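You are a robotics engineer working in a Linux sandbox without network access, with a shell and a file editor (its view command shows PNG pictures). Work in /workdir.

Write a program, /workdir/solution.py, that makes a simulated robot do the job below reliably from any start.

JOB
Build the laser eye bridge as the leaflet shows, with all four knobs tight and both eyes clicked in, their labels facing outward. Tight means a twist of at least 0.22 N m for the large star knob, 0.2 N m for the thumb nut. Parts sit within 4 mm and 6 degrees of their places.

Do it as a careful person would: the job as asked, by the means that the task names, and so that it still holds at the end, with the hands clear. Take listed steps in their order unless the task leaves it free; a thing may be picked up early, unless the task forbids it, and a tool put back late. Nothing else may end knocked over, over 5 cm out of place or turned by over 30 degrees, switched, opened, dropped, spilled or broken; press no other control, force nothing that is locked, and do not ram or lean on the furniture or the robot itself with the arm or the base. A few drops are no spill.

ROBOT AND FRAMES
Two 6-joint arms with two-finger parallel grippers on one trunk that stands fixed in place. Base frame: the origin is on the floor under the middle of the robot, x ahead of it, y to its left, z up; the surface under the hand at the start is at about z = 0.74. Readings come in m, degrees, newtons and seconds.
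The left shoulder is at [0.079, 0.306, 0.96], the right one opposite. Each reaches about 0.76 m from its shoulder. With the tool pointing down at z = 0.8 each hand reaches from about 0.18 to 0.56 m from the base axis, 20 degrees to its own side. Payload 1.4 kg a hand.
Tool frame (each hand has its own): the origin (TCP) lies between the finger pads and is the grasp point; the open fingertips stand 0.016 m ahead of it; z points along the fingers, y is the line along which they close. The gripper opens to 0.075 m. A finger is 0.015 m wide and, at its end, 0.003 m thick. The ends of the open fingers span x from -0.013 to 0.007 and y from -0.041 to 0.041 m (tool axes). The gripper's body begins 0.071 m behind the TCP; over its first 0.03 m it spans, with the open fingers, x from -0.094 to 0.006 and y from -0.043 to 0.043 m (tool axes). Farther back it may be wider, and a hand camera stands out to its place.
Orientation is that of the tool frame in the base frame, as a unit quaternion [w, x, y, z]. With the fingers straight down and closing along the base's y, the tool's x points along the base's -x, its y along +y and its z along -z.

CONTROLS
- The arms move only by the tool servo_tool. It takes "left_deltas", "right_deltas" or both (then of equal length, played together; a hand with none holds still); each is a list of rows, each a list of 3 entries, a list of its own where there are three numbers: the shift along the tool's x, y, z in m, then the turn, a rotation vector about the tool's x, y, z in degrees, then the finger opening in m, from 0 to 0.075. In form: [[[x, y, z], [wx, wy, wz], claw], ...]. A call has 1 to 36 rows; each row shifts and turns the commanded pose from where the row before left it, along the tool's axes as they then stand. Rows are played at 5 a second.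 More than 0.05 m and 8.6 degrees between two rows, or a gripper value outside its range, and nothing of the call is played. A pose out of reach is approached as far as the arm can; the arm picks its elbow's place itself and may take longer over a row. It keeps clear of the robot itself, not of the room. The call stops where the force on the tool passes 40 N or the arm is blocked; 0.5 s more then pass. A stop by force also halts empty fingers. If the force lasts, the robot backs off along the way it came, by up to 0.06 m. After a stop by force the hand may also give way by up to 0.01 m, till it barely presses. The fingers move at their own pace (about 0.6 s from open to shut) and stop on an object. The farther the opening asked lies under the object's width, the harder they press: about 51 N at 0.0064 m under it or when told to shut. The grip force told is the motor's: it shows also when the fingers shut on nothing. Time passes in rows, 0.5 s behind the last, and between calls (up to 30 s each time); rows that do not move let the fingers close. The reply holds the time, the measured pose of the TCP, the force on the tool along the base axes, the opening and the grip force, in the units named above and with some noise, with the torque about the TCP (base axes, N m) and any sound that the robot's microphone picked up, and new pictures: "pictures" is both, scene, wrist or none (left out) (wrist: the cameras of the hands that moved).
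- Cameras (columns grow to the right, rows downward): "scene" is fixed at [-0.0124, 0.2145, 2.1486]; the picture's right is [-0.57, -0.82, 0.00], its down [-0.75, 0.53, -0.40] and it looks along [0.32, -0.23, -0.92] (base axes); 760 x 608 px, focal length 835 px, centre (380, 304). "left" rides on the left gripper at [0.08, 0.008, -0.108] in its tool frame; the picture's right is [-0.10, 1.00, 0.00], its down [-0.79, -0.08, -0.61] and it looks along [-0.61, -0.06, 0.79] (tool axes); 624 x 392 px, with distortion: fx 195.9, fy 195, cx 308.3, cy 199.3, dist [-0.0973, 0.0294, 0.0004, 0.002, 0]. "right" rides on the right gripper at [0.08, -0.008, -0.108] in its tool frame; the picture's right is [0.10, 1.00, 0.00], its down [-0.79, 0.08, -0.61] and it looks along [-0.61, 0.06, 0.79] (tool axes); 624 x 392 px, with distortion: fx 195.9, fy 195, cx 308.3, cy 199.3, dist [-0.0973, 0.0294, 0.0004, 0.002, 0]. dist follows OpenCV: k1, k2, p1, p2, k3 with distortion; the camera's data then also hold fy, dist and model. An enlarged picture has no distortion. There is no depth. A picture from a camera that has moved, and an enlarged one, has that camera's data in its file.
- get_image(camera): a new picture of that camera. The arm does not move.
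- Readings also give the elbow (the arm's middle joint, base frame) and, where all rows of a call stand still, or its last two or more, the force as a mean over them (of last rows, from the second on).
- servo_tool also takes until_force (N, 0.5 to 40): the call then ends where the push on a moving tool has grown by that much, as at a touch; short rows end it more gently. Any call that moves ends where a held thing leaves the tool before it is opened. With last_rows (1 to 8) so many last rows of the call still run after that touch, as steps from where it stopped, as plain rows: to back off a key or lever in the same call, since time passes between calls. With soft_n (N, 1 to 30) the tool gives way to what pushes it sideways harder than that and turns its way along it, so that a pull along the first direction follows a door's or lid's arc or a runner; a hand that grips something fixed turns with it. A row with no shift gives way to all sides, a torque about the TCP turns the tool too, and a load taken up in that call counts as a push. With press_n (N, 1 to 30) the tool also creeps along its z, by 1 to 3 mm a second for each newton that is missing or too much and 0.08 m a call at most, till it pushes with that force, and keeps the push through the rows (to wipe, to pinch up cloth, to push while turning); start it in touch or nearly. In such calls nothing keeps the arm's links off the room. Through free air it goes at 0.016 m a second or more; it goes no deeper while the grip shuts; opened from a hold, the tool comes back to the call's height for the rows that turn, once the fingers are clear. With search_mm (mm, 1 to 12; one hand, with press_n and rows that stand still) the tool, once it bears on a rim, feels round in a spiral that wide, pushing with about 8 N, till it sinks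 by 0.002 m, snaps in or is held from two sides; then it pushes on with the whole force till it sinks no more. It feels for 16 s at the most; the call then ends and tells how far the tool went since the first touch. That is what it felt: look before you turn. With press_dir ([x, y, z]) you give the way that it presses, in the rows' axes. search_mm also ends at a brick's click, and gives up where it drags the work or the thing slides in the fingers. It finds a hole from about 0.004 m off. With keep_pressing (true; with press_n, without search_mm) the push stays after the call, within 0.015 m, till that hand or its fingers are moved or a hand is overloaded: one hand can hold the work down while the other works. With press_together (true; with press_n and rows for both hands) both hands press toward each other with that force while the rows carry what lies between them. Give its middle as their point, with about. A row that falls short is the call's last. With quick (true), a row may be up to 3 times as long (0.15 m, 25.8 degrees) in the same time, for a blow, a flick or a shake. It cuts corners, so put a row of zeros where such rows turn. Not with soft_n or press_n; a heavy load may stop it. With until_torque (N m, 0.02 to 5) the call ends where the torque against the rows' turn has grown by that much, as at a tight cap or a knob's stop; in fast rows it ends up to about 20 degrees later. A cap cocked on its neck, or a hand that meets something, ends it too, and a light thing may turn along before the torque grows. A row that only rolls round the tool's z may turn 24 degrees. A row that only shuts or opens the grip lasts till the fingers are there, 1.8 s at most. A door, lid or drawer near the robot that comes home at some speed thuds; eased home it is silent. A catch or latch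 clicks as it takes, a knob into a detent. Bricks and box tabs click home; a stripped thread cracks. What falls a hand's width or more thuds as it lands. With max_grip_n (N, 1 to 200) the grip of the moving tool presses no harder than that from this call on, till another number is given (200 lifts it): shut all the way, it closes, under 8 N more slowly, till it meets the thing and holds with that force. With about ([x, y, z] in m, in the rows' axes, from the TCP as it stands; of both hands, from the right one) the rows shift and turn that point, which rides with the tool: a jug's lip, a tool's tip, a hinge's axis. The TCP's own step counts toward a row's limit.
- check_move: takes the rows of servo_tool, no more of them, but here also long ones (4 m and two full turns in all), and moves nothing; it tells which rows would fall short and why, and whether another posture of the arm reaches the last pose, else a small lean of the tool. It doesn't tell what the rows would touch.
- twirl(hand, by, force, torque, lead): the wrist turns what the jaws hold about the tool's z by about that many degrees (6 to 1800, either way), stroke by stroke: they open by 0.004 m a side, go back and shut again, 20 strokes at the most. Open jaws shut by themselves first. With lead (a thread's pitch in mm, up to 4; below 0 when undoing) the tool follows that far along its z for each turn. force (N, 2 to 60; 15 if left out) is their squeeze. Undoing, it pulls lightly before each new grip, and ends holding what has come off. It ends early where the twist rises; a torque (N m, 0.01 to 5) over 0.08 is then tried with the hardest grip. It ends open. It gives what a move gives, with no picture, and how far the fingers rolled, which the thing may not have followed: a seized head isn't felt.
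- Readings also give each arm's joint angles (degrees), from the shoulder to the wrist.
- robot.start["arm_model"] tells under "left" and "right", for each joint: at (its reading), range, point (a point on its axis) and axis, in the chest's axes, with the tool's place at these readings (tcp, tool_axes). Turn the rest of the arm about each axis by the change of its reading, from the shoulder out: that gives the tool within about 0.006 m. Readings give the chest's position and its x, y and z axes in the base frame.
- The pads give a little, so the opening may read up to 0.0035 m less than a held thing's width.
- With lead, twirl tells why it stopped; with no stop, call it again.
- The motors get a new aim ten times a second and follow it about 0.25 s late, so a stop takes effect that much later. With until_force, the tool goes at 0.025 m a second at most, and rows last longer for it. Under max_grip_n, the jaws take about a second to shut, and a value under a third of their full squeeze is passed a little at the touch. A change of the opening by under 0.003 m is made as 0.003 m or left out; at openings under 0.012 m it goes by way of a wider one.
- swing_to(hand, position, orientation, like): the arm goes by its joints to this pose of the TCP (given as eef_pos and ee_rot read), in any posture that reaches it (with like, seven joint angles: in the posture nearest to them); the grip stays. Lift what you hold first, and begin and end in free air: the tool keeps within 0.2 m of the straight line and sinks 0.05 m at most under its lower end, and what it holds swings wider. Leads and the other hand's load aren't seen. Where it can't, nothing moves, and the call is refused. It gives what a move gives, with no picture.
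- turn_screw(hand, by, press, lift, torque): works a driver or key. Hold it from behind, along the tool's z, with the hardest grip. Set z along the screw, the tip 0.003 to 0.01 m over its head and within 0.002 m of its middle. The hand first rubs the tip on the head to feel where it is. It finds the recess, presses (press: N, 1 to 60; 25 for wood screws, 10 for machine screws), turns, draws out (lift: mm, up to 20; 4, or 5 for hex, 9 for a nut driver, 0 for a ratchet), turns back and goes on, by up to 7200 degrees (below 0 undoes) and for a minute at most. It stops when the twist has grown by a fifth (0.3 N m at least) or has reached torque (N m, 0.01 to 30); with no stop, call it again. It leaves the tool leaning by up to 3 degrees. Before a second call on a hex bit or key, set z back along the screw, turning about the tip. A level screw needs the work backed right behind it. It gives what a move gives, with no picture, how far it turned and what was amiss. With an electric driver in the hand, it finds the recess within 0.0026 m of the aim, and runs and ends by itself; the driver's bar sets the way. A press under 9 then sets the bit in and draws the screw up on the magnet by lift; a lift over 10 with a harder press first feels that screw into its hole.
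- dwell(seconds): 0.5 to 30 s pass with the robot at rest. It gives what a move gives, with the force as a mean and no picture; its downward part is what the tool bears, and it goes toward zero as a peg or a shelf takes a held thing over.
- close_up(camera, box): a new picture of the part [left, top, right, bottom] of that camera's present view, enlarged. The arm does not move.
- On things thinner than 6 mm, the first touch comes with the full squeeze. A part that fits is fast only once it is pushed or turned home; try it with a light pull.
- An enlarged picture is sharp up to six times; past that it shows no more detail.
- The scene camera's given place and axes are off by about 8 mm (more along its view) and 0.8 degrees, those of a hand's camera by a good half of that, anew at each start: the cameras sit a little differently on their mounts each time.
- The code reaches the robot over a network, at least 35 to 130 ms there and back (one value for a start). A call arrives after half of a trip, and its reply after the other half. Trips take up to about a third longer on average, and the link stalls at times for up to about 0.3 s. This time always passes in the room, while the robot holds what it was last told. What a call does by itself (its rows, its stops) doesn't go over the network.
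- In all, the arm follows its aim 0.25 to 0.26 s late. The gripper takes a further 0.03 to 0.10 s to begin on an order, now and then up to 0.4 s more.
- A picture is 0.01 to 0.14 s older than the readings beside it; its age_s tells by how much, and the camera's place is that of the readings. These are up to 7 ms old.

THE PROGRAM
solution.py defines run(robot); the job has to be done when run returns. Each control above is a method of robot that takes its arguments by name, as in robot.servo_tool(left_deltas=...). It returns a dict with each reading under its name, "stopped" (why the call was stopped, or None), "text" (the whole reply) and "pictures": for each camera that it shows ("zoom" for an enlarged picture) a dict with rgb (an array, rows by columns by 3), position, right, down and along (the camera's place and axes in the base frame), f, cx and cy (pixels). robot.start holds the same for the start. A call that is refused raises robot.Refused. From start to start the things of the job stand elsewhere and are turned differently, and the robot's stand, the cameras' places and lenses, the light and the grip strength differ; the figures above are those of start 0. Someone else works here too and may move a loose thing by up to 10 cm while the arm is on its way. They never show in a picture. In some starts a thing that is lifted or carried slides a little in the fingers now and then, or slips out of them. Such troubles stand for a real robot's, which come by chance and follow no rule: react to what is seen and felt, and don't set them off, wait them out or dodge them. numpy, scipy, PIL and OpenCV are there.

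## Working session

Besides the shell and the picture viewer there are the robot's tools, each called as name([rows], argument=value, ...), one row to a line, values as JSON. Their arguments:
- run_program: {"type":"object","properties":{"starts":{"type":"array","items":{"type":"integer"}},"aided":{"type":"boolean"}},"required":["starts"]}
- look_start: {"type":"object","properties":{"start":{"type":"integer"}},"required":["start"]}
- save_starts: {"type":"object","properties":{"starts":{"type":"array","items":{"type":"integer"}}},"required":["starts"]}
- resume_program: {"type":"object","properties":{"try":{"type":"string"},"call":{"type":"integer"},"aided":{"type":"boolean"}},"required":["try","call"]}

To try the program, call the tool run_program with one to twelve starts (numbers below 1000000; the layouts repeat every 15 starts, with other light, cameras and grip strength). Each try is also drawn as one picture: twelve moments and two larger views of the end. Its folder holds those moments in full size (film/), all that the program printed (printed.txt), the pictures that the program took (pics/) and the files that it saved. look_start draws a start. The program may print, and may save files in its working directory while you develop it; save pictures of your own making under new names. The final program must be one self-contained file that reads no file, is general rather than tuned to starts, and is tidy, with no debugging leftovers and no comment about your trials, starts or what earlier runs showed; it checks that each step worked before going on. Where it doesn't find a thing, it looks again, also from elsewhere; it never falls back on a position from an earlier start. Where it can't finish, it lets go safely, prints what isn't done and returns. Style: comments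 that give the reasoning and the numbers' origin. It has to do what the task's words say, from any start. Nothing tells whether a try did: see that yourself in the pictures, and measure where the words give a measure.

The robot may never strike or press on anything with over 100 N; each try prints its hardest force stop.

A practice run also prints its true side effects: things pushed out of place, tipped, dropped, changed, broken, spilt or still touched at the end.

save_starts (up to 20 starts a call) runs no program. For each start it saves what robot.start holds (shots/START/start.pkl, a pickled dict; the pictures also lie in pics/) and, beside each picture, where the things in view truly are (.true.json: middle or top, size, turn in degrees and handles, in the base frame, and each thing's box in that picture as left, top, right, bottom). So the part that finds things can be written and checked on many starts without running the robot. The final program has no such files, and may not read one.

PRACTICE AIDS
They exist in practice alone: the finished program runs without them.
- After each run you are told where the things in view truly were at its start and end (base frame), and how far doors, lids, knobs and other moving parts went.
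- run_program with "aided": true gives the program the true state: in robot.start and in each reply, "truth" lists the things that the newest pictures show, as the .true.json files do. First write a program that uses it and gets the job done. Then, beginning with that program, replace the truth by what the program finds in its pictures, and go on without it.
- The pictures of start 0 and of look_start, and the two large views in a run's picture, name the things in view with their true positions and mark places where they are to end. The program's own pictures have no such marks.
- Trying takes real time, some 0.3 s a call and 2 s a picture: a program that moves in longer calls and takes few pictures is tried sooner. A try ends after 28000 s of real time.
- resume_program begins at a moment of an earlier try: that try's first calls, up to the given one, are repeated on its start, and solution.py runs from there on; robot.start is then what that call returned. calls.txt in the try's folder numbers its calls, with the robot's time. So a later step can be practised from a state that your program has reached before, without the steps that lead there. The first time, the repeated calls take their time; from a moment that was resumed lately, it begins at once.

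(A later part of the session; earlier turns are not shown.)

View /workdir/v.png

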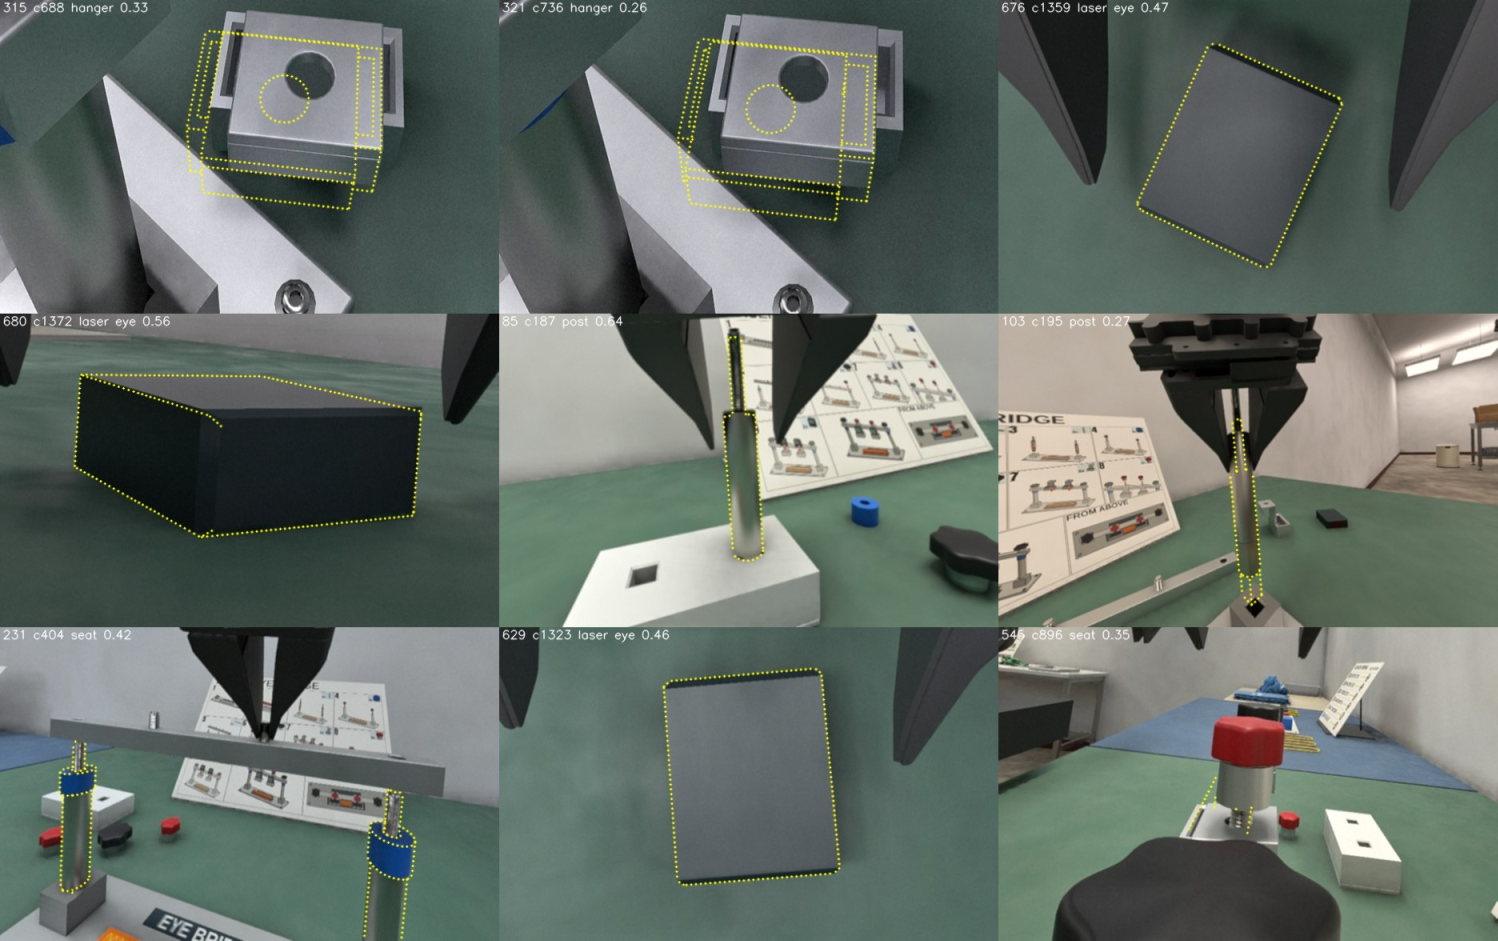

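```bash
cd /workdir; ls; wc -l src/*.py dev/*
```

```text
dev
leaf.png
pics
runs
shots
solution.py
src
src_ctx8
start0
v.png
v0.png
v1.png
v2.png
     185 src/10_geometry.py
     331 src/20_vision.py
     318 src/30_things.py
     306 src/40_arm.py
      53 src/45_blobs.py
     176 src/50_bench.py
     145 src/55_survey.py
     130 src/57_calibrate.py
     219 src/60_plan.py
     150 src/70_hand.py
     196 src/75_join.py
      85 src/80_screw.py
     124 src/90_job.py
      17 dev/C.py
      59 dev/L.py
      17 dev/M.py
      42 dev/S.py
      11 dev/at.py
  121495 dev/cal_10.pkl
  188328 dev/cal_8.pkl
       6 dev/ed.py
      29 dev/exp0.py
      68 dev/exp1.py
      41 dev/exp2.py
      73 dev/hooks.py
      41 dev/kin.py
       5 dev/lg.sh
      89 dev/log.py
      17 dev/m1.pkl
      34 dev/m1.py
      24 dev/m10.py
      11 dev/m11.py
      12 dev/m12.py
      21 dev/m13.py
      14 dev/m14.py
     624 dev/m2.pkl
      22 dev/m2.py
      46 dev/m3.py
      49 dev/m4.py
      16 dev/m5.py
      34 dev/m6.py
      51 dev/m7.py
      86 dev/m8.pkl
      23 dev/m8.py
      89 dev/m9.pkl
      47 dev/m9.py
       3 dev/mis.sh
       5 dev/mk.sh
      21 dev/r1.py
      41 dev/r10.py
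      39 dev/r11.py
      18 dev/r12.py
      18 dev/r13.py
       7 dev/r14.py
      36 dev/r2.py
      16 dev/r3.py
      11 dev/r4.py
      16 dev/r5.py
      14 dev/r6.py
      18 dev/r7.py
      25 dev/r8.py
      25 dev/r9.py
      11 dev/sh.py
       7 dev/t1.py
      30 dev/t10.py
       7 dev/t11.py
      19 dev/t12.py
      21 dev/t13.py
      11 dev/t14.py
       8 dev/t15.py
      27 dev/t16.py
      10 dev/t17.py
      34 dev/t18.py
      16 dev/t19.py
      16 dev/t2.py
      14 dev/t20.py
       8 dev/t21.py
      34 dev/t22.py
      11 dev/t23.py
       4 dev/t24.py
       7 dev/t25.py
      11 dev/t26.py
      21 dev/t3.py
      11 dev/t4.py
       9 dev/t5.py
       3 dev/t6.py
      31 dev/t7.py
      10 dev/t8.py
       9 dev/t9.py
      16 dev/u.py
     165 dev/vis.py
      30 dev/world.py
      44 dev/xlib.py
  314927 total
```

```bash
cd /workdir; cat src/70_hand.py src/75_join.py
```

```text
# ----------------------------------------------------------------------------------------------
# Taking, carrying and setting down
# ----------------------------------------------------------------------------------------------

class Handling:
    def __init__(self, bench):
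        self.bench = bench

    def sight(self, camera, thing, radius=0.012):
        """Measures a resting thing anew, in the camera's own reckoning, and returns the picture.
        None if the thing is not near where it was."""
        kind, sigma, T = thing.kind, spread([5, 5, 2.5], [1, 1, 6]), thing.kind.settled(thing.T)
        view = self.bench.look(camera, place(T, kind.corners), radius)
        others = self.bench.around(thing.middle, 0.15, [thing])
        found = steady_fit(kind.shape, T, [view], sigma, others=others)
        if found.quality < SURE:
            poses = about(thing.middle, turn(2, np.arange(-3, 4) * min(10 * DEG, 4 * MM / kind.radius))) @ T
            found = max(found, locate(kind.shape, poses, [view], radius, sigma, others), key=lambda f: f.quality)
        if found.quality < FOUND:
            return None
        thing.T = found.T
        return view

    def votes(self, thing, T, view):
        """For each flip of T: 1 for every marking that the picture shows, -1 for one that it should and does not."""
        eye, votes = view.T[:3, 3], np.zeros(len(thing.kind.flips))
        for (index, pose), mark in itertools.product(enumerate(T @ thing.kind.flips), thing.kind.markings):
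            points = place(pose, mark.points)
            shown = view.shows(points) & (unit(eye - points) @ pose[:3, :3] @ mark.normal > np.cos(72 * DEG))
            for shape, other in self.bench.around(pose[:3, 3], 0.15, [thing]):
                shown[shown] = ~shape.hides(place(inverse(other), points[shown]), place(inverse(other), eye))
            if shown.all(0).mean() > 0.3:
                inside, beside = np.log(view.sample(view.project(points[:, shown.all(0)])[0]).mean(1) + 5)
                votes[index] += 1 if (inside - beside) @ mark.tint > mark.least else -1
        return votes

    def orient(self, thing):
        """Tells by its markings which way round a resting thing lies."""
        kind, votes = thing.kind, np.zeros(len(thing.kind.flips))
        faces = [(place(T, mark.points[0].mean(0)), T[:3, :3] @ mark.normal)
                 for T in thing.T @ kind.flips for mark in kind.markings]
        for arm in self.bench.vantages(*np.swapaxes(faces, 0, 1), [thing]):
            view = self.sight(arm, thing)
            if not view:
                self.bench.things.remove(thing)
                return
            votes += self.votes(thing, thing.T, view)
            if (votes == votes.max()).sum() == 1:
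                thing.T, thing.sure = thing.T @ kind.flips[votes.argmax()], True
                return
        raise Mishap("the markings of the %s cannot be made out" % kind.name)

    def see_held(self, arm, views=None):
        """Measures how the thing sits in the hand. It can slide along the pads and swivel between them."""
        kind, pinch = arm.held.kind, arm.tool @ frame(p=PINCH)
        T = arm.tool @ arm.in_hand
        views = views or [self.bench.look(arm, place(T, kind.corners), 0.012)]
        others = self.bench.around(pinch[:3, 3], 0.15, [arm.held])
        found = steady_fit(kind.shape, T, views, spread([3, 1, 3], [2, 4, 2]), others=others, axes=pinch)
        if found.quality < 0.72:
            views = [self.bench.look(arm, place(T, kind.corners), 0.05)] + views
            swivels = pinch @ turn(1, np.arange(-48, 49, 6) * DEG) @ inverse(pinch)
            poses = (shift(z=-np.arange(0, kind.radius, 0.012))[:, None] @ swivels @ T).reshape(-1, 4, 4)
            fits = [steady_fit(kind.shape, guess, views, spread([8, 3, 8], 8), others=others, axes=pinch)
                    for guess in [T, arm.held.T] + seek(kind.shape, poses, views[0], 0.012, others, level=False)[:5]]
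            fits = [each for each in fits if Obstacles(kind.obstacles(each.T)).distances(pinch[:3, 3]).min() < 0.012]
            found = max([found] + fits, key=lambda each: each.quality + 0.05 * (each is found))
        if found.quality < FOUND:
            raise Mishap("the %s cannot be made out in the hand" % kind.name)
        arm.in_hand = inverse(arm.tool) @ found.T

    def carry(self, arm, T):
        """Brings the held thing over the pose T, and checks that it still sits in the hand as it did."""
        before, kind = arm.in_hand, arm.held.kind
        self.bench.go(arm, self.above(arm, T @ inverse(before), arm.width))
        self.see_held(arm)
        moved = difference(arm.in_hand @ frame(p=kind.middle), before @ frame(p=kind.middle))
        if length(moved[:3]) > 3 * MM or length(moved[3:]) > 4 * DEG:
            raise Mishap("the %s has slid in the fingers" % kind.name)

    def pick(self, thing, choice):
        """Takes a thing. False if, seen from close by, it lies otherwise than the choice assumed."""
        arm, kind, assumed = choice.arm, thing.kind, thing.T
        grasp = inverse(assumed) @ choice.tool
        self.bench.go(arm, self.above(arm, choice.tool, choice.opening), choice.opening)
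        for height in (0.012, 0):
            if not self.sight(arm, thing):
                self.bench.things.remove(thing)
                return False
            if length(place(thing.T, kind.corners) - place(assumed, kind.corners)).max() > 0.012:
                return False
            arm.line(shift(z=height) @ thing.T @ grasp)
        arm.settle(thing.T @ grasp, spread([1.8, 1.8, 1.3], 2), rounds=3)
        self.sight(arm, thing)
        arm.grip(0)
        if arm.width < 3 * MM:
            arm.grip(choice.opening)
            self.rise(arm)
            raise Mishap("the fingers shut on nothing")
        arm.held, arm.in_hand = thing, self.squeezed(thing, inverse(arm.tool) @ thing.T)
        self.rise(arm)
        self.see_held(arm)
        if place(arm.tool @ arm.in_hand, kind.middle)[2] < thing.middle[2] + 4 * MM:
            self.let_go(arm)
            self.rise(arm)
            raise Mishap("the %s has slid through the fingers" % kind.name)
        return True

    @staticmethod
    def squeezed(thing, in_hand):
        """Where the jaws will have pushed a thing: onto the nearest of its grips."""
        grasps = (thing.kind.copies[:, None] @ thing.kind.grasps).reshape(-1, 4, 4)
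        pinches = in_hand @ grasps @ frame(p=PINCH)
        best = pinches[np.argmin(length(pinches[:, :3, 3] - PINCH) + 0.02 * length(pinches[:, :3, 1] - Y))]
        align = frame(Rotation.align_vectors([Y], [best[:3, 1]])[0].as_matrix())
        return shift(y=-best[1, 3]) @ about(best[:3, 3], align) @ in_hand

    def let_go(self, arm):
        """Opens without a jolt, and at first only a little, so that the thing settles between the pads."""
        arm.relax()
        width = arm.width
        arm.grip(min(width + 3.5 * MM, OPEN))
        arm.held = None
        arm.relax()
        arm.grip(min(width + RELEASE, OPEN))

    def above(self, arm, tool, width):
        """The lowest posture straight over `tool` in which hand and load are clear of everything."""
        links = arm.true.links(shift(z=np.arange(0.01, 0.13, 0.005)) @ tool)
        links = links[:max(1, np.argmax(np.r_[room(links), -1] < -2 * DEG))]
        gaps = self.bench.obstacles().gap(*arm.balls(links, width, arm.load))
        return links[np.argmax(np.minimum(gaps, 0.8 * BERTH) + 1e-6 * (np.arange(len(links)) >= 4))]

    def rise(self, arm):
        arm.aim = arm.links
        arm.line(arm.true.tool(self.above(arm, arm.tool, arm.width)))

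    def put_down(self, arm, T):
        thing = arm.held
        self.carry(arm, shift(z=0.01) @ T)
        tool = T @ inverse(arm.in_hand)
        arm.line(shift(z=5 * MM) @ tool)
        arm.settle(shift(z=5 * MM) @ tool, spread([5, 5, 1.5], [1.5, 1.5, 5]), rounds=2)
        # The table's height is known to 2 or 3 mm; the soft arm takes up the excess with a few newtons.
        arm.line(shift(z=-2.5 * MM) @ tool, 0.15, free=False)
        thing.T = thing.kind.resting(T, place(arm.tool @ arm.in_hand, thing.kind.middle))
        self.let_go(arm)
        self.rise(arm)
        if not self.sight(arm, thing):
            self.bench.things.remove(thing)
# ----------------------------------------------------------------------------------------------
# Joining a held part to the bridge
# ----------------------------------------------------------------------------------------------

HOVER = 4 * MM                  # the gap at which a part is lined up
TOUCH = 2.5                     # newtons with which a part is slid over its seat or started on its thread
# Where such a slide leads, along and across the line of sight. The part trails it by some 2 mm.
SWEEP = np.array([(6, 0), (-6, 0), (6, 1.2), (-6, -1.2), (0, 0)]) * MM
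BITE = 8 * MM                   # how far past the rim a part is sent at first; on the rim that makes 1 or 2 N
CLICK = 30.                     # newtons; by the task a push fit takes up to about 25


class Joining(Handling):
    def nominal(self, seat):
        return self.bench.all_of(BASE)[0].T @ seat.local

    def see_seat(self, arm, seat, views, part):
        """The seat's pose in the arm's own reckoning, from the outlines of what is built there."""
        bench, nominal = self.bench, self.nominal(seat)
        reach = 0.025 if seat.kind is EYE else 0.09
        built = [thing for thing in bench.things if not thing.loose and thing.kind in seat.supports
                 and Obstacles(thing.kind.obstacles(thing.T)).distances(place(nominal, seat.marks)).min() < reach]
        axes = frame(p=place(nominal, seat.marks.mean(0) + seat.depth * UP))
        shape = Shape()
        for thing in built:
            shape.add(thing.kind.shape, inverse(nominal) @ thing.T)
        others = bench.around(nominal[:3, 3], 0.15, built + [arm.held, seat.thing]) + [(seat.kind.shape, part)]
        # The calibration is good to a millimetre or two, and knows the tilt better than any picture.
        # Only a hanger can stand askew: it has play round its stud, and the posts in their sockets.
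        sigma = spread(1.5, [0.5, 0.5, 2] if seat.kind is EYE else [0.05, 0.05, 0.4])
        found = steady_fit(shape, nominal, views, sigma, others=others, axes=axes)
        if found.quality < FOUND - 0.15:
            raise Mishap("the seat of the %s cannot be made out" % seat.kind.name)
        if seat.screwed:                # a post's stud has play in the bar
            stud = fit(stud_shape(1, seat.depth / MM), found.T, views, spread([0.4, 0.4, 0.1], 0.05), SHORT_REACH,
                       others, axes)
            found = stud if stud.quality > FOUND - 0.15 and stud.support > 20 else found
        return found.T

    def views_of(self, arm, seat, part):
        """One picture of the part and its seat, and a closer one of each place where they meet."""
        both = np.vstack([place(T, seat.kind.corners) for T in (part, self.nominal(seat))])
        meetings = place(shift(z=seat.depth) @ self.nominal(seat), seat.marks)
        return ([self.bench.look(arm, both, 0.06 if seat.kind is HANGER else 0.03)]
                + [self.bench.look(arm, [point], 0.04 if seat.guided else 0.022) for point in meetings])

    def measure(self, arm, seat, copy):
        """Measures part and seat in the same pictures, so that the camera's own error drops out."""
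        views, thing = self.views_of(arm, seat, arm.tool @ arm.in_hand), arm.held
        self.see_held(arm, views)
        if self.votes(thing, arm.tool @ arm.in_hand, views[0])[0] < 0:
            thing.sure = False
            raise Mishap("the %s is the wrong way round" % thing.kind.name)
        return self.see_seat(arm, seat, views, arm.tool @ arm.in_hand) @ copy

    def line_up(self, arm, seat, copy):
        """Brings the part to hover where a turn of the shoulder alone takes it onto its seat; returns the seat's pose."""
        mark = frame(p=seat.marks.mean(0))
        for _ in range(5):
            home = self.measure(arm, seat, copy)
            point = arm.in_hand @ mark
            touch = arm.true.links(shift(z=seat.depth) @ home @ shift(y=-MM * seat.guided) @ inverse(arm.in_hand))
            goal = arm.true.tool(touch - HOVER * arm.dip(point)) @ point
            error = difference(goal, arm.tool @ point)
            if np.abs(error / seat.tolerance).max() < 1.2:
                break
            if length(error[:3]) > 4 * MM or length(error[3:]) > 2 * DEG:
                arm.line(goal @ inverse(point), 0.2)
            arm.settle(goal, seat.tolerance, point)
        return home

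    def height(self, arm, seat, home):
        """How far the part's marks are above home, at the most."""
        return (place(arm.tool @ arm.in_hand, seat.marks) - place(home, seat.marks))[:, 2].max()

    def slide(self, arm, start, stops):
        """Slides a part that bears on the rim through level offsets from `start`; returns where it got at each."""
        reached = []
        for a, b in zip([np.zeros(3), *stops], stops):
            arm.bear_down(frame(p=np.linspace(a, b, 2 + int(length(b - a) / (2 * MM)))[1:]) @ start, TOUCH)
            reached.append(place(arm.tool, arm.in_hand[:3, 3]))
        return reached

    def feel(self, arm, seat, home):
        """Searches along the line of sight, in which a picture tells least. A guided part can only be off
        along the bar."""
        sight = home[:3, 0] if seat.guided else unit((home[:3, 3] - arm.camera_pose[:3, 3]) * [1, 1, 0])
        lean = 2 * MM * home[:3, 1] * seat.guided
        arm.aim = arm.links
        self.slide(arm, arm.tool, SWEEP @ [sight, np.cross(UP, sight)] + lean)

    def caught(self, arm):
        """A knob sinks by less than 2 mm before it meets the thread, too little to tell by sight.
        But then it cannot be slid along the bar, the way in which the bridge sways least."""
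        along = 6 * MM * self.bench.all_of(BASE)[0].T[:3, 0]
        arm.aim = arm.links
        there, back, _ = self.slide(arm, arm.tool, [along, -along, 0 * along])
        return length(there - back) < 0.8 * length(along)

    def enter(self, arm, seat, T):
        """Gets the part past the rim of its seat; returns the seat's pose."""
        copy, base = inverse(self.nominal(seat)) @ T, self.bench.all_of(BASE)[0].T
        self.carry(arm, seat.motions(base)[1] @ T)
        arm.line(seat.motions(base)[1] @ T @ inverse(arm.in_hand))
        for _ in range(4):
            home = self.line_up(arm, seat, copy)
            above = arm.tool
            if seat.guided:
                arm.line(frame(p=3 * MM * home[:3, 1]) @ above, 0.15, free=False)
            way = (self.height(arm, seat, home) - seat.depth + BITE) * arm.dip(arm.in_hand)
            arm.nudge(way, np.linspace(0, 1, 7)[1:], free=False, rest=2)
            for search in (False, True):
                if search:
                    self.feel(arm, seat, home)
                if seat.screwed and not (search and self.caught(arm)):
                    continue
                home = self.measure(arm, seat, copy)
                if self.height(arm, seat, home) < seat.depth - (-MM if seat.screwed else min(3 * MM, seat.depth / 3)):
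                    return home
            arm.aim = arm.links
            arm.line(shift(z=3 * MM) @ above, 0.15, free=False)
        raise Mishap("the %s does not go into its seat" % seat.kind.name)

    def lower(self, arm, seat, home):
        """Takes the part the rest of the way, or a knob onto the start of its thread."""
        if seat.kind is POST:           # held lightly, it can swivel and does not wedge
            arm.grip(arm.width - 0.5 * MM)
        arm.aim = arm.links
        if seat.screwed:
            axis = place(arm.tool, arm.in_hand[:3, 3])
            arm.bear_down(about(axis, turn(2, np.linspace(0, -FIRST_TURN, 16))) @ arm.tool, TOUCH)
            return arm.tool @ arm.in_hand
        arm.line(shift(z=-2 * MM) @ home @ inverse(arm.in_hand), 0.15, free=False, rest=2)
        if seat.kind is EYE:
            self.click(arm)
        return home

    @staticmethod
    def click(arm):
        """Pushes straight down, harder step by step, till a click is heard; then eases off."""
        tool, heard = arm.tool, False
        for force in np.arange(3, CLICK + 7, 3):
            arm.bear_down([tool], force)
            heard = "click" in arm.reply["text"]
            if heard or arm.reply[arm.name + "_contact_force"][2] > CLICK:
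                break
        arm.bear_down([arm.tool] * 6, np.linspace(force, 0, 6))
        return heard

    def gauge(self, arm, seat, thing, home):
        """Measures a part that was let go: how high it stands over its seat, or None if it is not upright on it."""
        views = self.views_of(arm, seat, thing.T)
        others = self.bench.around(thing.middle, 0.15, [thing])
        home = self.see_seat(arm, seat, views, thing.T) @ inverse(self.nominal(seat)) @ home
        guesses = shift(z=np.linspace(0, seat.depth, 2 + int(seat.depth / 0.008))) @ frame(thing.T[:3, :3], home[:3, 3])
        guesses = sorted(guesses, key=lambda T: length(T[:3, 3] - thing.T[:3, 3]))
        fits = []
        for guess, twist in itertools.product(guesses, turns(18)[:3 if seat.screwed else 1]):
            fits.append(steady_fit(thing.kind.shape, guess @ twist, views, spread([1, 1, 2], [2, 2, 5]), others=others))
            if fits[-1].quality > SURE:
                break
        found = max(fits, key=lambda each: each.quality)
        if found.quality < FOUND:
            return None
        thing.T = found.T
        errors = place(found.T, seat.marks) - place(home, seat.marks)
        upright = length(errors[:, :2]).max() < 4 * MM and found.T[:3, 2] @ home[:3, 2] > np.cos(5 * DEG)
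        return errors[:, 2].max() if upright else None

    def inspect(self, seat, thing, home, arm=None):
        """Gauges a part from where the arm stands, and if that shows nothing, from elsewhere."""
        points = place(home, thing.kind.balls[::len(thing.kind.balls) // 12])
        toward = unit(UP - 2 * X)           # from the side, where heights show best
        for arm in itertools.chain([arm] if arm else [], self.bench.vantages(points, toward, [thing], 2)):
            try:
                height = self.gauge(arm, seat, thing, home)
            except Mishap:
                height = None
            if arm.width < OPEN - 3 * MM:
                self.rise(arm)
            if height is not None:
                return height
        return None

    def join(self, arm, seat, T):
        thing = arm.held
        thing.T = self.lower(arm, seat, self.enter(arm, seat, T))
        self.let_go(arm)
        self.accept(seat, thing, T, self.inspect(seat, thing, T, arm))

    @staticmethod
    def accept(seat, thing, home, height):
        if height is None or height > (seat.depth + 2 * MM if seat.screwed else 2.5 * MM):
            raise Mishap("the %s does not sit in its place" % seat.kind.name)
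        thing.T = frame(thing.T[:3, :3], home[:3, 3] + height * UP) if seat.screwed else home
        thing.loose, seat.thing, seat.done = False, thing, not seat.screwed
```

```bash
cd /workdir; cat src/20_vision.py src/45_blobs.py
```

```text
# ----------------------------------------------------------------------------------------------
# Vision: known outlines are laid on pictures
# ----------------------------------------------------------------------------------------------

# A fit's quality is the share of a thing's outline that the pictures confirm.
FOUND, SURE, PERFECT = 0.6, 0.85, 0.95
SHORT_REACH, LONG_REACH = (5, 4, 3, 2, 1.5, 1.5), (14, 9, 6, 4, 3, 2, 1.5)      # pixels, round by round


def given_pose(picture):
    axes = np.array([picture["right"], picture["down"], picture["along"]]).T
    return frame(Rotation.from_matrix(axes).as_matrix(), picture["position"])


class View:
    """A picture with its camera's pose. `mask` marks what the robot itself covers."""

    def __init__(self, picture, camera, T):
        self.camera, self.T = camera, T
        self.image = picture["rgb"].astype(np.float32)
        self.size = np.array(self.image.shape[1::-1])
        self.focal = np.array([picture["f"], picture.get("fy", picture["f"])])
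        self.centre = np.array([picture["cx"], picture["cy"]]) - 0.5     # pixels count from their middles
        self.dist = np.array(picture["dist"], float) if picture.get("dist") is not None else None
        self.mask = np.zeros(self.image.shape[:2], np.uint8)
        self.grains = {}

    def project(self, points):
        """Pixels and depths of points."""
        v = (np.asarray(points) - self.T[:3, 3]) @ self.T[:3, :3]
        x = np.clip(v[..., :2] / np.maximum(v[..., 2:], MM), -20, 20)
        if self.dist is not None:
            k1, k2, p1, p2 = self.dist[:4]
            a, b = x[..., 0], x[..., 1]
            r = a * a + b * b
            gain = 1 + k1 * np.minimum(r, 6) + k2 * np.minimum(r, 6) ** 2
            x = np.stack([a * gain + 2 * p1 * a * b + p2 * (r + 2 * a * a),
                          b * gain + p1 * (r + 2 * b * b) + 2 * p2 * a * b], -1)
        return x * self.focal + self.centre, v[..., 2]

    def rays(self, pixels):
        """Directions of sight, scaled to a depth of 1."""
        x = (np.asarray(pixels, float) - self.centre) / self.focal
        if self.dist is not None:
            x = cv2.undistortPointsIter(x.reshape(-1, 1, 2), np.eye(3), self.dist, None, None,
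                                        (3, 20, 1e-6)).reshape(x.shape)
        return np.concatenate([x, np.ones_like(x[..., :1])], -1) @ self.T[:3, :3].T

    def at_height(self, pixels, z):
        d = self.rays(pixels)
        return self.T[:3, 3] + d * ((z - self.T[2, 3]) / np.minimum(d[..., 2:], -1e-3))

    def pixels(self, point, size):
        """How many pixels a length spans near a point."""
        return self.focal[0] * size / max(self.project(point)[1], 0.02)

    def sample(self, pixels, image=None):
        grid = np.asarray(pixels, np.float32)
        out = cv2.remap(self.image if image is None else image, grid.reshape(len(grid), -1, 2), None,
                        cv2.INTER_LINEAR, borderMode=cv2.BORDER_REPLICATE)
        return out.reshape(grid.shape[:-1] + out.shape[2:])

    def shows(self, points):
        """Which points lie in the picture and off the mask."""
        pixels, depth = self.project(points)
        ok = (depth > 0.01) & ((pixels > 3) & (pixels < self.size - 4)).all(-1)
        u, v = pixels[ok].round().astype(int).T
        ok[ok] = self.mask[v, u] == 0
        return ok

    def paint(self, mask, shape, T, grow=0.):
        """Marks in `mask` what the shape covers, and `grow` metres around it."""
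        for corners in shape.hulls:
            corners = place(T, corners)
            pixels, depth = self.project(corners)
            if (depth > 0.005).sum() > 2:
                hull = cv2.convexHull(np.clip(pixels[depth > 0.005], -4000, 4000).round().astype(np.int32))
                cv2.fillConvexPoly(mask, hull, 255)
                cv2.polylines(mask, [hull], True, 255, 2 + int(min(2 * self.pixels(corners.mean(0), grow), 200)))

    def paint_balls(self, mask, centres, radii):
        pixels, depth = self.project(centres)
        for p, d, r in zip(pixels, depth, radii):
            if d > 2 * r and np.abs(p).max() < 4000:
                cv2.circle(mask, (int(p[0]), int(p[1])), int(1.2 * self.focal[0] * r / d) + 2, 255, -1)

    def grain(self, step):
        """Edge directions as doubled angles, of even strength, at every step-th pixel."""
        if step not in self.grains:
            image = cv2.GaussianBlur(self.image, (0, 0), 0.7 * step)
            gx, gy = cv2.Sobel(image, -1, 1, 0) / 8, cv2.Sobel(image, -1, 0, 1) / 8
            power = (gx * gx + gy * gy).sum(2) + (6 / step) ** 2           # weaker slopes are noise
            g = np.dstack([(gx * gx - gy * gy).sum(2), 2 * (gx * gy).sum(2)]) / power[..., None]
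            g[self.mask > 0] = 0
            self.grains[step] = cv2.GaussianBlur(g, (0, 0), 0.6 * step)[::step, ::step]
        return self.grains[step]


def rectangle(a, b, z, x=0., y=0.):
    return np.array([[x + i * a / 2, y + j * b / 2, z] for i, j in ((1, -1), (1, 1), (-1, 1), (-1, -1))], float)


def circle(diameter, z, x=0., y=0., lobes=0., n=48):
    """With `lobes`, six waves of that depth are cut into the rim."""
    t = np.arange(n) * 2 * np.pi / n
    r = diameter / 2 - lobes * (1 - np.cos(6 * t)) / 2
    return np.c_[x + r * np.cos(t), y + r * np.sin(t), np.full(n, z)]


DARK = (-1, -1, -1)


class Shape:
    """The edges that a thing shows and the convex pieces that hide them; built in millimetres.

    An edge has the normals of its two faces, a weight as a silhouette, a weight as a crease, and
    perhaps a tint: the way in which the colour changes on entering the thing.
    """

    def __init__(self):
        self.table = np.zeros((0, 20))
        self.planes, self.hulls = [], []

    def edges(self, a, b, n1, n2, crease=1., tint=(0, 0, 0), weight=1., inward=None):
        inward = -(n1 + n2) if inward is None else inward
        # Long edges count less for their length, and are cut up so that perspective spreads their points evenly.
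        pieces = np.ceil(length(b - a) / 30 + 1e-9).astype(int)
        columns = [a * MM, b * MM, n1, n2, unit(inward), unit(tint), np.reshape(crease, (-1, 1)),
                   weight / np.sqrt(pieces[:, None])]
        for row, count in zip(np.hstack([c * np.ones((len(a), 1)) for c in columns]), pieces):
            cuts = np.linspace(row[:3], row[3:6], count + 1)
            self.table = np.vstack([self.table, np.c_[cuts[:-1], cuts[1:], np.tile(row[6:], (count, 1))]])
        return self

    def solid(self, corners):
        hull = ConvexHull(np.asarray(corners) * MM)
        self.planes.append(np.unique(hull.equations.round(6), axis=0))
        self.hulls.append(hull.points[hull.vertices])
        return self

    def loft(self, rings, crease=1., skip=(), solid=True, **look):
        """A body through rings that run counterclockwise, stacked along their normal."""
        V = np.array(rings, float)
        W = np.roll(V, -1, 1)
        sides = unit(np.cross(W[1:] - V[:-1], V[1:] - W[:-1]))
        n = V.shape[1]
        up = unit(np.cross(V[0, n // 4] - V[0, 0], V[0, n // 2] - V[0, 0])) * np.ones((n, 1))
        faces = [-up, *sides, up]

        def add(a, b, n1, n2):
            self.edges(a, b, n1, n2, crease * ((n1 * n2).sum(1) < 0.6), **look)

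        for k in range(len(V)):
            if k not in skip:
                add(V[k], W[k], faces[k], faces[k + 1])
            if k and length(V[k, 0] - V[k - 1, 0]) > 1.5:
                add(V[k - 1], V[k], np.roll(faces[k], 1, 0), faces[k])
        return self.solid(V[:, ::max(1, n // 12)].reshape(-1, 3)) if solid else self

    def block(self, width, y0, y1, z0, z1, x=0., **look):
        return self.loft([rectangle(width, y1 - y0, z, x, (y0 + y1) / 2) for z in (z0, z1)], **look)

    def mark(self, ring, normal=UP, **look):
        """A closed line on a flat face."""
        normal, ahead = np.array(normal, float), np.roll(ring, -1, 0)
        return self.edges(ring, ahead, normal, normal, inward=np.cross(normal, ahead - ring), **look)

    def add(self, other, T):
        R, table = T[:3, :3], other.table.copy()
        table[:, :15] = (table[:, :15].reshape(-1, 5, 3) @ R.T).reshape(-1, 15)
        table[:, :6] += np.tile(T[:3, 3], 2)
        self.table = np.vstack([self.table, table])
        self.planes += [H @ inverse(T) for H in other.planes]
        self.hulls += [place(T, corners) for corners in other.hulls]
        return self

    def hides(self, points, eye, slack=0.25 * MM):
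        """Which lines of sight go deeper than `slack` through one of the pieces."""
        hidden = np.zeros(len(points), bool)
        for H in self.planes:
            a, b = points @ H[:, :3].T + H[:, 3] + slack, H[:, :3] @ eye + H[:, 3] + slack
            near = np.flatnonzero(~((a > 0) & (b > 0)).any(1))
            if len(near):
                a = a[near]
                t = a / (a - b + 1e-15)
                hidden[near] |= np.where(a > 0, t, 0).max(1) < np.where(b > 0, t, 1).min(1)
        return hidden


Outline = namedtuple("Outline", "points pixels normals tint weight")
Fit = namedtuple("Fit", "T quality support covariance")


def outline(shape, T, view, others=(), step=4.):
    """Points every `step` pixels along the edges that the view should show. Normals point inward."""
    E = shape.table
    eye = place(inverse(T), view.T[:3, 3])
    sight = eye - (E[:, 0:3] + E[:, 3:6]) / 2
    front1, front2 = (E[:, 6:9] * sight).sum(1) > 0, (E[:, 9:12] * sight).sum(1) > 0
    rim = (front1 != front2) | (front1 & (E[:, 6:9] == E[:, 9:12]).all(1))
    keep = rim | (front1 & front2 & (E[:, 18] > 0))
    E, rim = E[keep], rim[keep]
    ends, depth = view.project(place(T, E[:, :6].reshape(-1, 2, 3)))
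    count = np.where((depth > 0.01).all(1), np.minimum(length(ends[:, 0] - ends[:, 1]) / step, 250), 0)
    first = np.r_[0, np.cumsum(count)]
    t = np.arange(0.5, first[-1])
    k = np.searchsorted(first, t, "right") - 1
    points = E[k, :3] + (E[k, 3:6] - E[k, :3]) * ((t - first[k]) / count[k])[:, None]
    ok = view.shows(place(T, points))
    ok[ok] = ~shape.hides(points[ok], eye)
    for other, pose in others:
        back = inverse(pose)
        ok[ok] = ~other.hides(place(back @ T, points[ok]), place(back, view.T[:3, 3]), -0.3 * MM)
    points, E, rim = points[ok], E[k[ok]], rim[k[ok]]
    pixels, ahead, inside = view.project(place(T, [points, points + 1e-4 * unit(E[:, 3:6] - E[:, :3]),
                                                   points + 1e-4 * E[:, 12:15]]))[0]
    normals = unit(ahead - pixels)[:, ::-1] * [-1, 1]
    normals *= np.where((normals * (inside - pixels)).sum(1) < 0, -1, 1)[:, None]
    return Outline(points, pixels, normals, E[:, 15:18] * rim[:, None], E[:, 19] * np.where(rim, 1, E[:, 18]))


def nearest_edges(view, line, reach):
    """For each point of an outline: the way along its normal to the likeliest edge, and its clarity."""
    s = np.arange(-np.ceil(reach) - 2, np.ceil(reach) + 2.01, 0.5)
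    across, along = line.normals[:, None, None], line.normals[:, None, None, ::-1] * [1, -1]
    profile = view.sample(line.pixels[:, None, None] + s[:, None, None] * across
                          + np.array([-1.5, 0, 1.5])[:, None] * along).mean(2)
    slope = (profile[:, 4:] + profile[:, 3:-1] - profile[:, 1:-3] - profile[:, :-4]) / 2
    # Glare can make a black thing brighter than the table, but not as green.
    tinted = np.maximum((slope * line.tint[:, None]).sum(2), slope @ unit([1, -2, 1])).clip(0)
    rise = np.where(line.tint.any(1)[:, None], tinted, length(slope))
    s, middle = s[3:-3], rise[:, 1:-1]
    peak = (middle >= rise[:, :-2]) & (middle > rise[:, 2:])
    j = np.argmax(peak * np.sqrt(middle) * np.exp(-0.5 * (s / (0.8 * reach)) ** 2), 1)
    i = np.arange(len(j))
    a, b, c = rise[i, j], rise[i, j + 1], rise[i, j + 2]
    offset = s[j] + 0.25 * np.clip((a - c) / np.minimum(a - 2 * b + c, -1e-6), -1, 1)
    return offset, np.clip((b - 5) / 20, 0, 1) * peak[i, j]          # the cameras' grain is under 5 levels


def fit(shape, expected, views, sigma, reach=(6, 4, 3, 2, 1.5), others=(), axes=None, start=None):
    """Moves a shape till its edges lie on the pictures' edges.

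    It may stray from `expected` by about `sigma`, counted in `axes` (a frame in the world; if left
    out, level axes at its origin). Quality is the share of the outline that was found within a pixel;
    the few points that alone fix some direction, like the ends of a bar, count more.
    """
    axes = frame(p=expected[:3, 3]) if axes is None else axes
    inner = inverse(axes) @ expected
    x = np.zeros(6) if start is None else vector_of(inverse(axes) @ start @ inverse(inner))
    prior = np.diag(sigma ** -2.)
    for span in reach:
        poses = axes @ pose_of(x + 1e-5 * np.vstack([np.zeros(6), np.eye(6)])) @ inner
        rows = []
        for view in views:
            line = outline(shape, poses[0], view, others)
            if len(line.points) > 2:
                moved = view.project(line.points @ np.swapaxes(poses[1:, :3, :3], 1, 2) + poses[1:, None, :3, 3])[0]
                slopes = ((moved - line.pixels) * line.normals).sum(2).T / 1e-5
                rows.append(np.c_[(slopes, *nearest_edges(view, line, span), line.weight)])
        if not rows:
            return Fit(poses[0], 0., 0, np.diag(sigma ** 2))
        rows = np.vstack(rows)
        J, (offset, clarity, weight), step = rows[:, :6], rows[:, 6:].T, np.zeros(6)
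        weight = weight * min(1, 100 / weight.sum())        # neighbours err alike, so more points add nothing
        for scale in span / np.arange(1, 5):
            w = clarity * weight / (1 + ((offset - J @ step) / max(scale, 0.35)) ** 2) ** 2 / max(1, span / 2) ** 2
            H = J.T @ (J * w[:, None]) + prior
            step = np.linalg.solve(H, J.T @ (w * offset) - prior @ x)
        x = x + step
    found = (np.abs(offset - J @ step) < 1) & (clarity > 0)
    leverage = weight * (J @ np.linalg.inv(J.T @ (J * weight[:, None]) + prior) * J).sum(1)
    quality = found @ (weight / weight.sum() + leverage / leverage.sum()) / 2
    return Fit(axes @ pose_of(x) @ inner, quality, int(found.sum()), np.linalg.inv(H))


def seek(shape, poses, view, radius, others=(), level=True, step=2):
    """Slides the outline of each pose over the picture by up to `radius` metres; the best come first.

    With `level` the thing keeps its height, otherwise its distance from the camera.
    """
    middle = np.vstack(shape.hulls or [shape.table[:, :3]]).mean(0)
    r = int(min(view.pixels(place(poses[0], middle), radius), 260) / step) + 1
    grain = np.moveaxis(cv2.copyMakeBorder(view.grain(step), r, r + 1, r, r + 1, cv2.BORDER_CONSTANT), 2, 0).copy()
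    found = []
    for T in poses:
        line = outline(shape, T, view, others, 2. * step)
        if len(line.points) < 8:
            continue
        some = slice(None, None, 1 + len(line.points) // 150)
        nx, ny = line.normals[some].T
        wanted = (np.c_[nx * nx - ny * ny, 2 * nx * ny] * line.weight[some, None]).tolist()
        score = np.zeros((2 * r + 1, 2 * r + 1), np.float32)
        for (u, v), (a, b) in zip(np.round(line.pixels[some] / step).astype(int), wanted):
            window = grain[:, v:v + 2 * r + 1, u:u + 2 * r + 1]
            score += a * window[0] + b * window[1]
        v, u = np.unravel_index(score.argmax(), score.shape)
        point = place(T, line.points.mean(0))
        pixel, depth = view.project(point)
        pixel = pixel + step * np.array([u - r, v - r])
        there = view.at_height(pixel, point[2]) if level else view.T[:3, 3] + view.rays(pixel) * depth
        found.append((score.max() / line.weight[some].sum(), frame(p=there - point) @ T))
    return [T for _, T in sorted(found, key=lambda f: -f[0])]


def locate(shape, poses, views, radius, sigma, others=(), level=True, tries=3):
    """Best fit near any of the poses."""
    size = views[0].pixels(poses[0][:3, 3], np.ptp(shape.table[:, :3], axis=0).max())
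    step = int(np.clip(size / 70, 1, 3))
    fits = [fit(shape, T, views, sigma, (3 * step, 2 * step + 1, 3, 2, 1.5), others)
            for T in seek(shape, poses, views[0], radius, others, level, step)[:tries]]
    return max(fits, key=lambda f: f.quality, default=Fit(poses[0], 0., 0, np.diag(sigma ** 2)))


def steady_fit(shape, expected, views, sigma, radius=0.008, others=(), axes=None):
    """A fit from a good guess. As it may catch a wrong edge, other beginnings are tried till one is perfect."""
    def beginnings():
        yield None, SHORT_REACH
        for view in views:
            for T in seek(shape, [expected], view, radius, others, level=False):
                yield T, SHORT_REACH
        yield None, LONG_REACH

    best = None
    for start, reach in beginnings():
        found = fit(shape, expected, views, sigma, reach, others, axes, start)
        if best is None or found.support * found.quality > best.support * best.quality:
            best = found
        if best.quality > PERFECT:
            break
    return best
# ----------------------------------------------------------------------------------------------
# Whatever stands out from the table's colour
# ----------------------------------------------------------------------------------------------

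CELL = 2 * MM
# All of the table that a hand can reach, and a margin.
GRID = np.stack(np.meshgrid(np.arange(0.17, 0.86, CELL), np.arange(-0.72, 0.72, CELL), [TABLE], indexing="ij"),
                -1)[:, :, 0]
Blob = namedtuple("Blob", "points colour")


class TableMap:
    """A view redrawn as the table seen from above; `seen` and `odd` mark its cells."""

    def __init__(self, view, hidden):
        self.view = view
        self.pixels, depth = view.project(GRID)
        sharp = view.focal[0] * 4 * MM > depth * np.sqrt(length(GRID - view.T[:3, 3]) / (view.T[2, 3] - TABLE))
        self.seen = sharp & view.shows(GRID) & ~self.covers(hidden)
        shade = np.log(cv2.GaussianBlur(view.sample(self.pixels), (0, 0), 0.8) + 8)
        # The commonest colour is the table's; light and glare shift it slowly from place to place.
        self.change = shade - np.median(shade[self.seen] if self.seen.any() else shade[0], 0)
        for _ in range(2):
            plain = (self.seen & ~self.stands_out()).astype(np.float32)
            share = cv2.blur(plain, (61, 61))[..., None]
            self.change -= cv2.blur(self.change * plain[..., None], (61, 61)) / (share + 0.01)
        self.odd = self.seen & self.stands_out()

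    def covers(self, mask):
        return self.view.sample(self.pixels, mask) > 0

    def stands_out(self):
        """Shadows keep the table's hue and take up to half of its light."""
        light = self.change.mean(2)
        less_green, hue = self.change @ [0.5, -1, 0.5], length(self.change - light[..., None])
        return (less_green > np.where(light < -0.3, 0.045, 0.07)) | (hue > 0.16) | (light > 0.3) | (light < -0.75)

    def blobs(self, known):
        """The odd patches outside the mask `known`; the smallest part covers 4 square centimetres."""
        odd = (self.odd & ~self.covers(known)).astype(np.uint8)
        odd = cv2.morphologyEx(odd, cv2.MORPH_OPEN, np.ones((2, 2), np.uint8))
        count, labels = cv2.connectedComponents(cv2.dilate(odd, np.ones((3, 3), np.uint8)))
        labels[odd == 0] = 0
        for label in np.flatnonzero(np.bincount(labels.ravel(), minlength=count)[1:] * CELL ** 2 > 1.5e-4) + 1:
            red, green, blue = self.change[labels == label].T
            colours = np.select([blue - red > 0.3, (red - green > 0.5) & (blue - green < -0.1), red - green > 0.65],
                                ["blue", "orange", "red"], "grey")
            for colour in np.unique(colours):
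                points = GRID[labels == label][colours == colour]
                if len(points) * CELL ** 2 > 1.2e-4:
                    yield Blob(points, str(colour))
```

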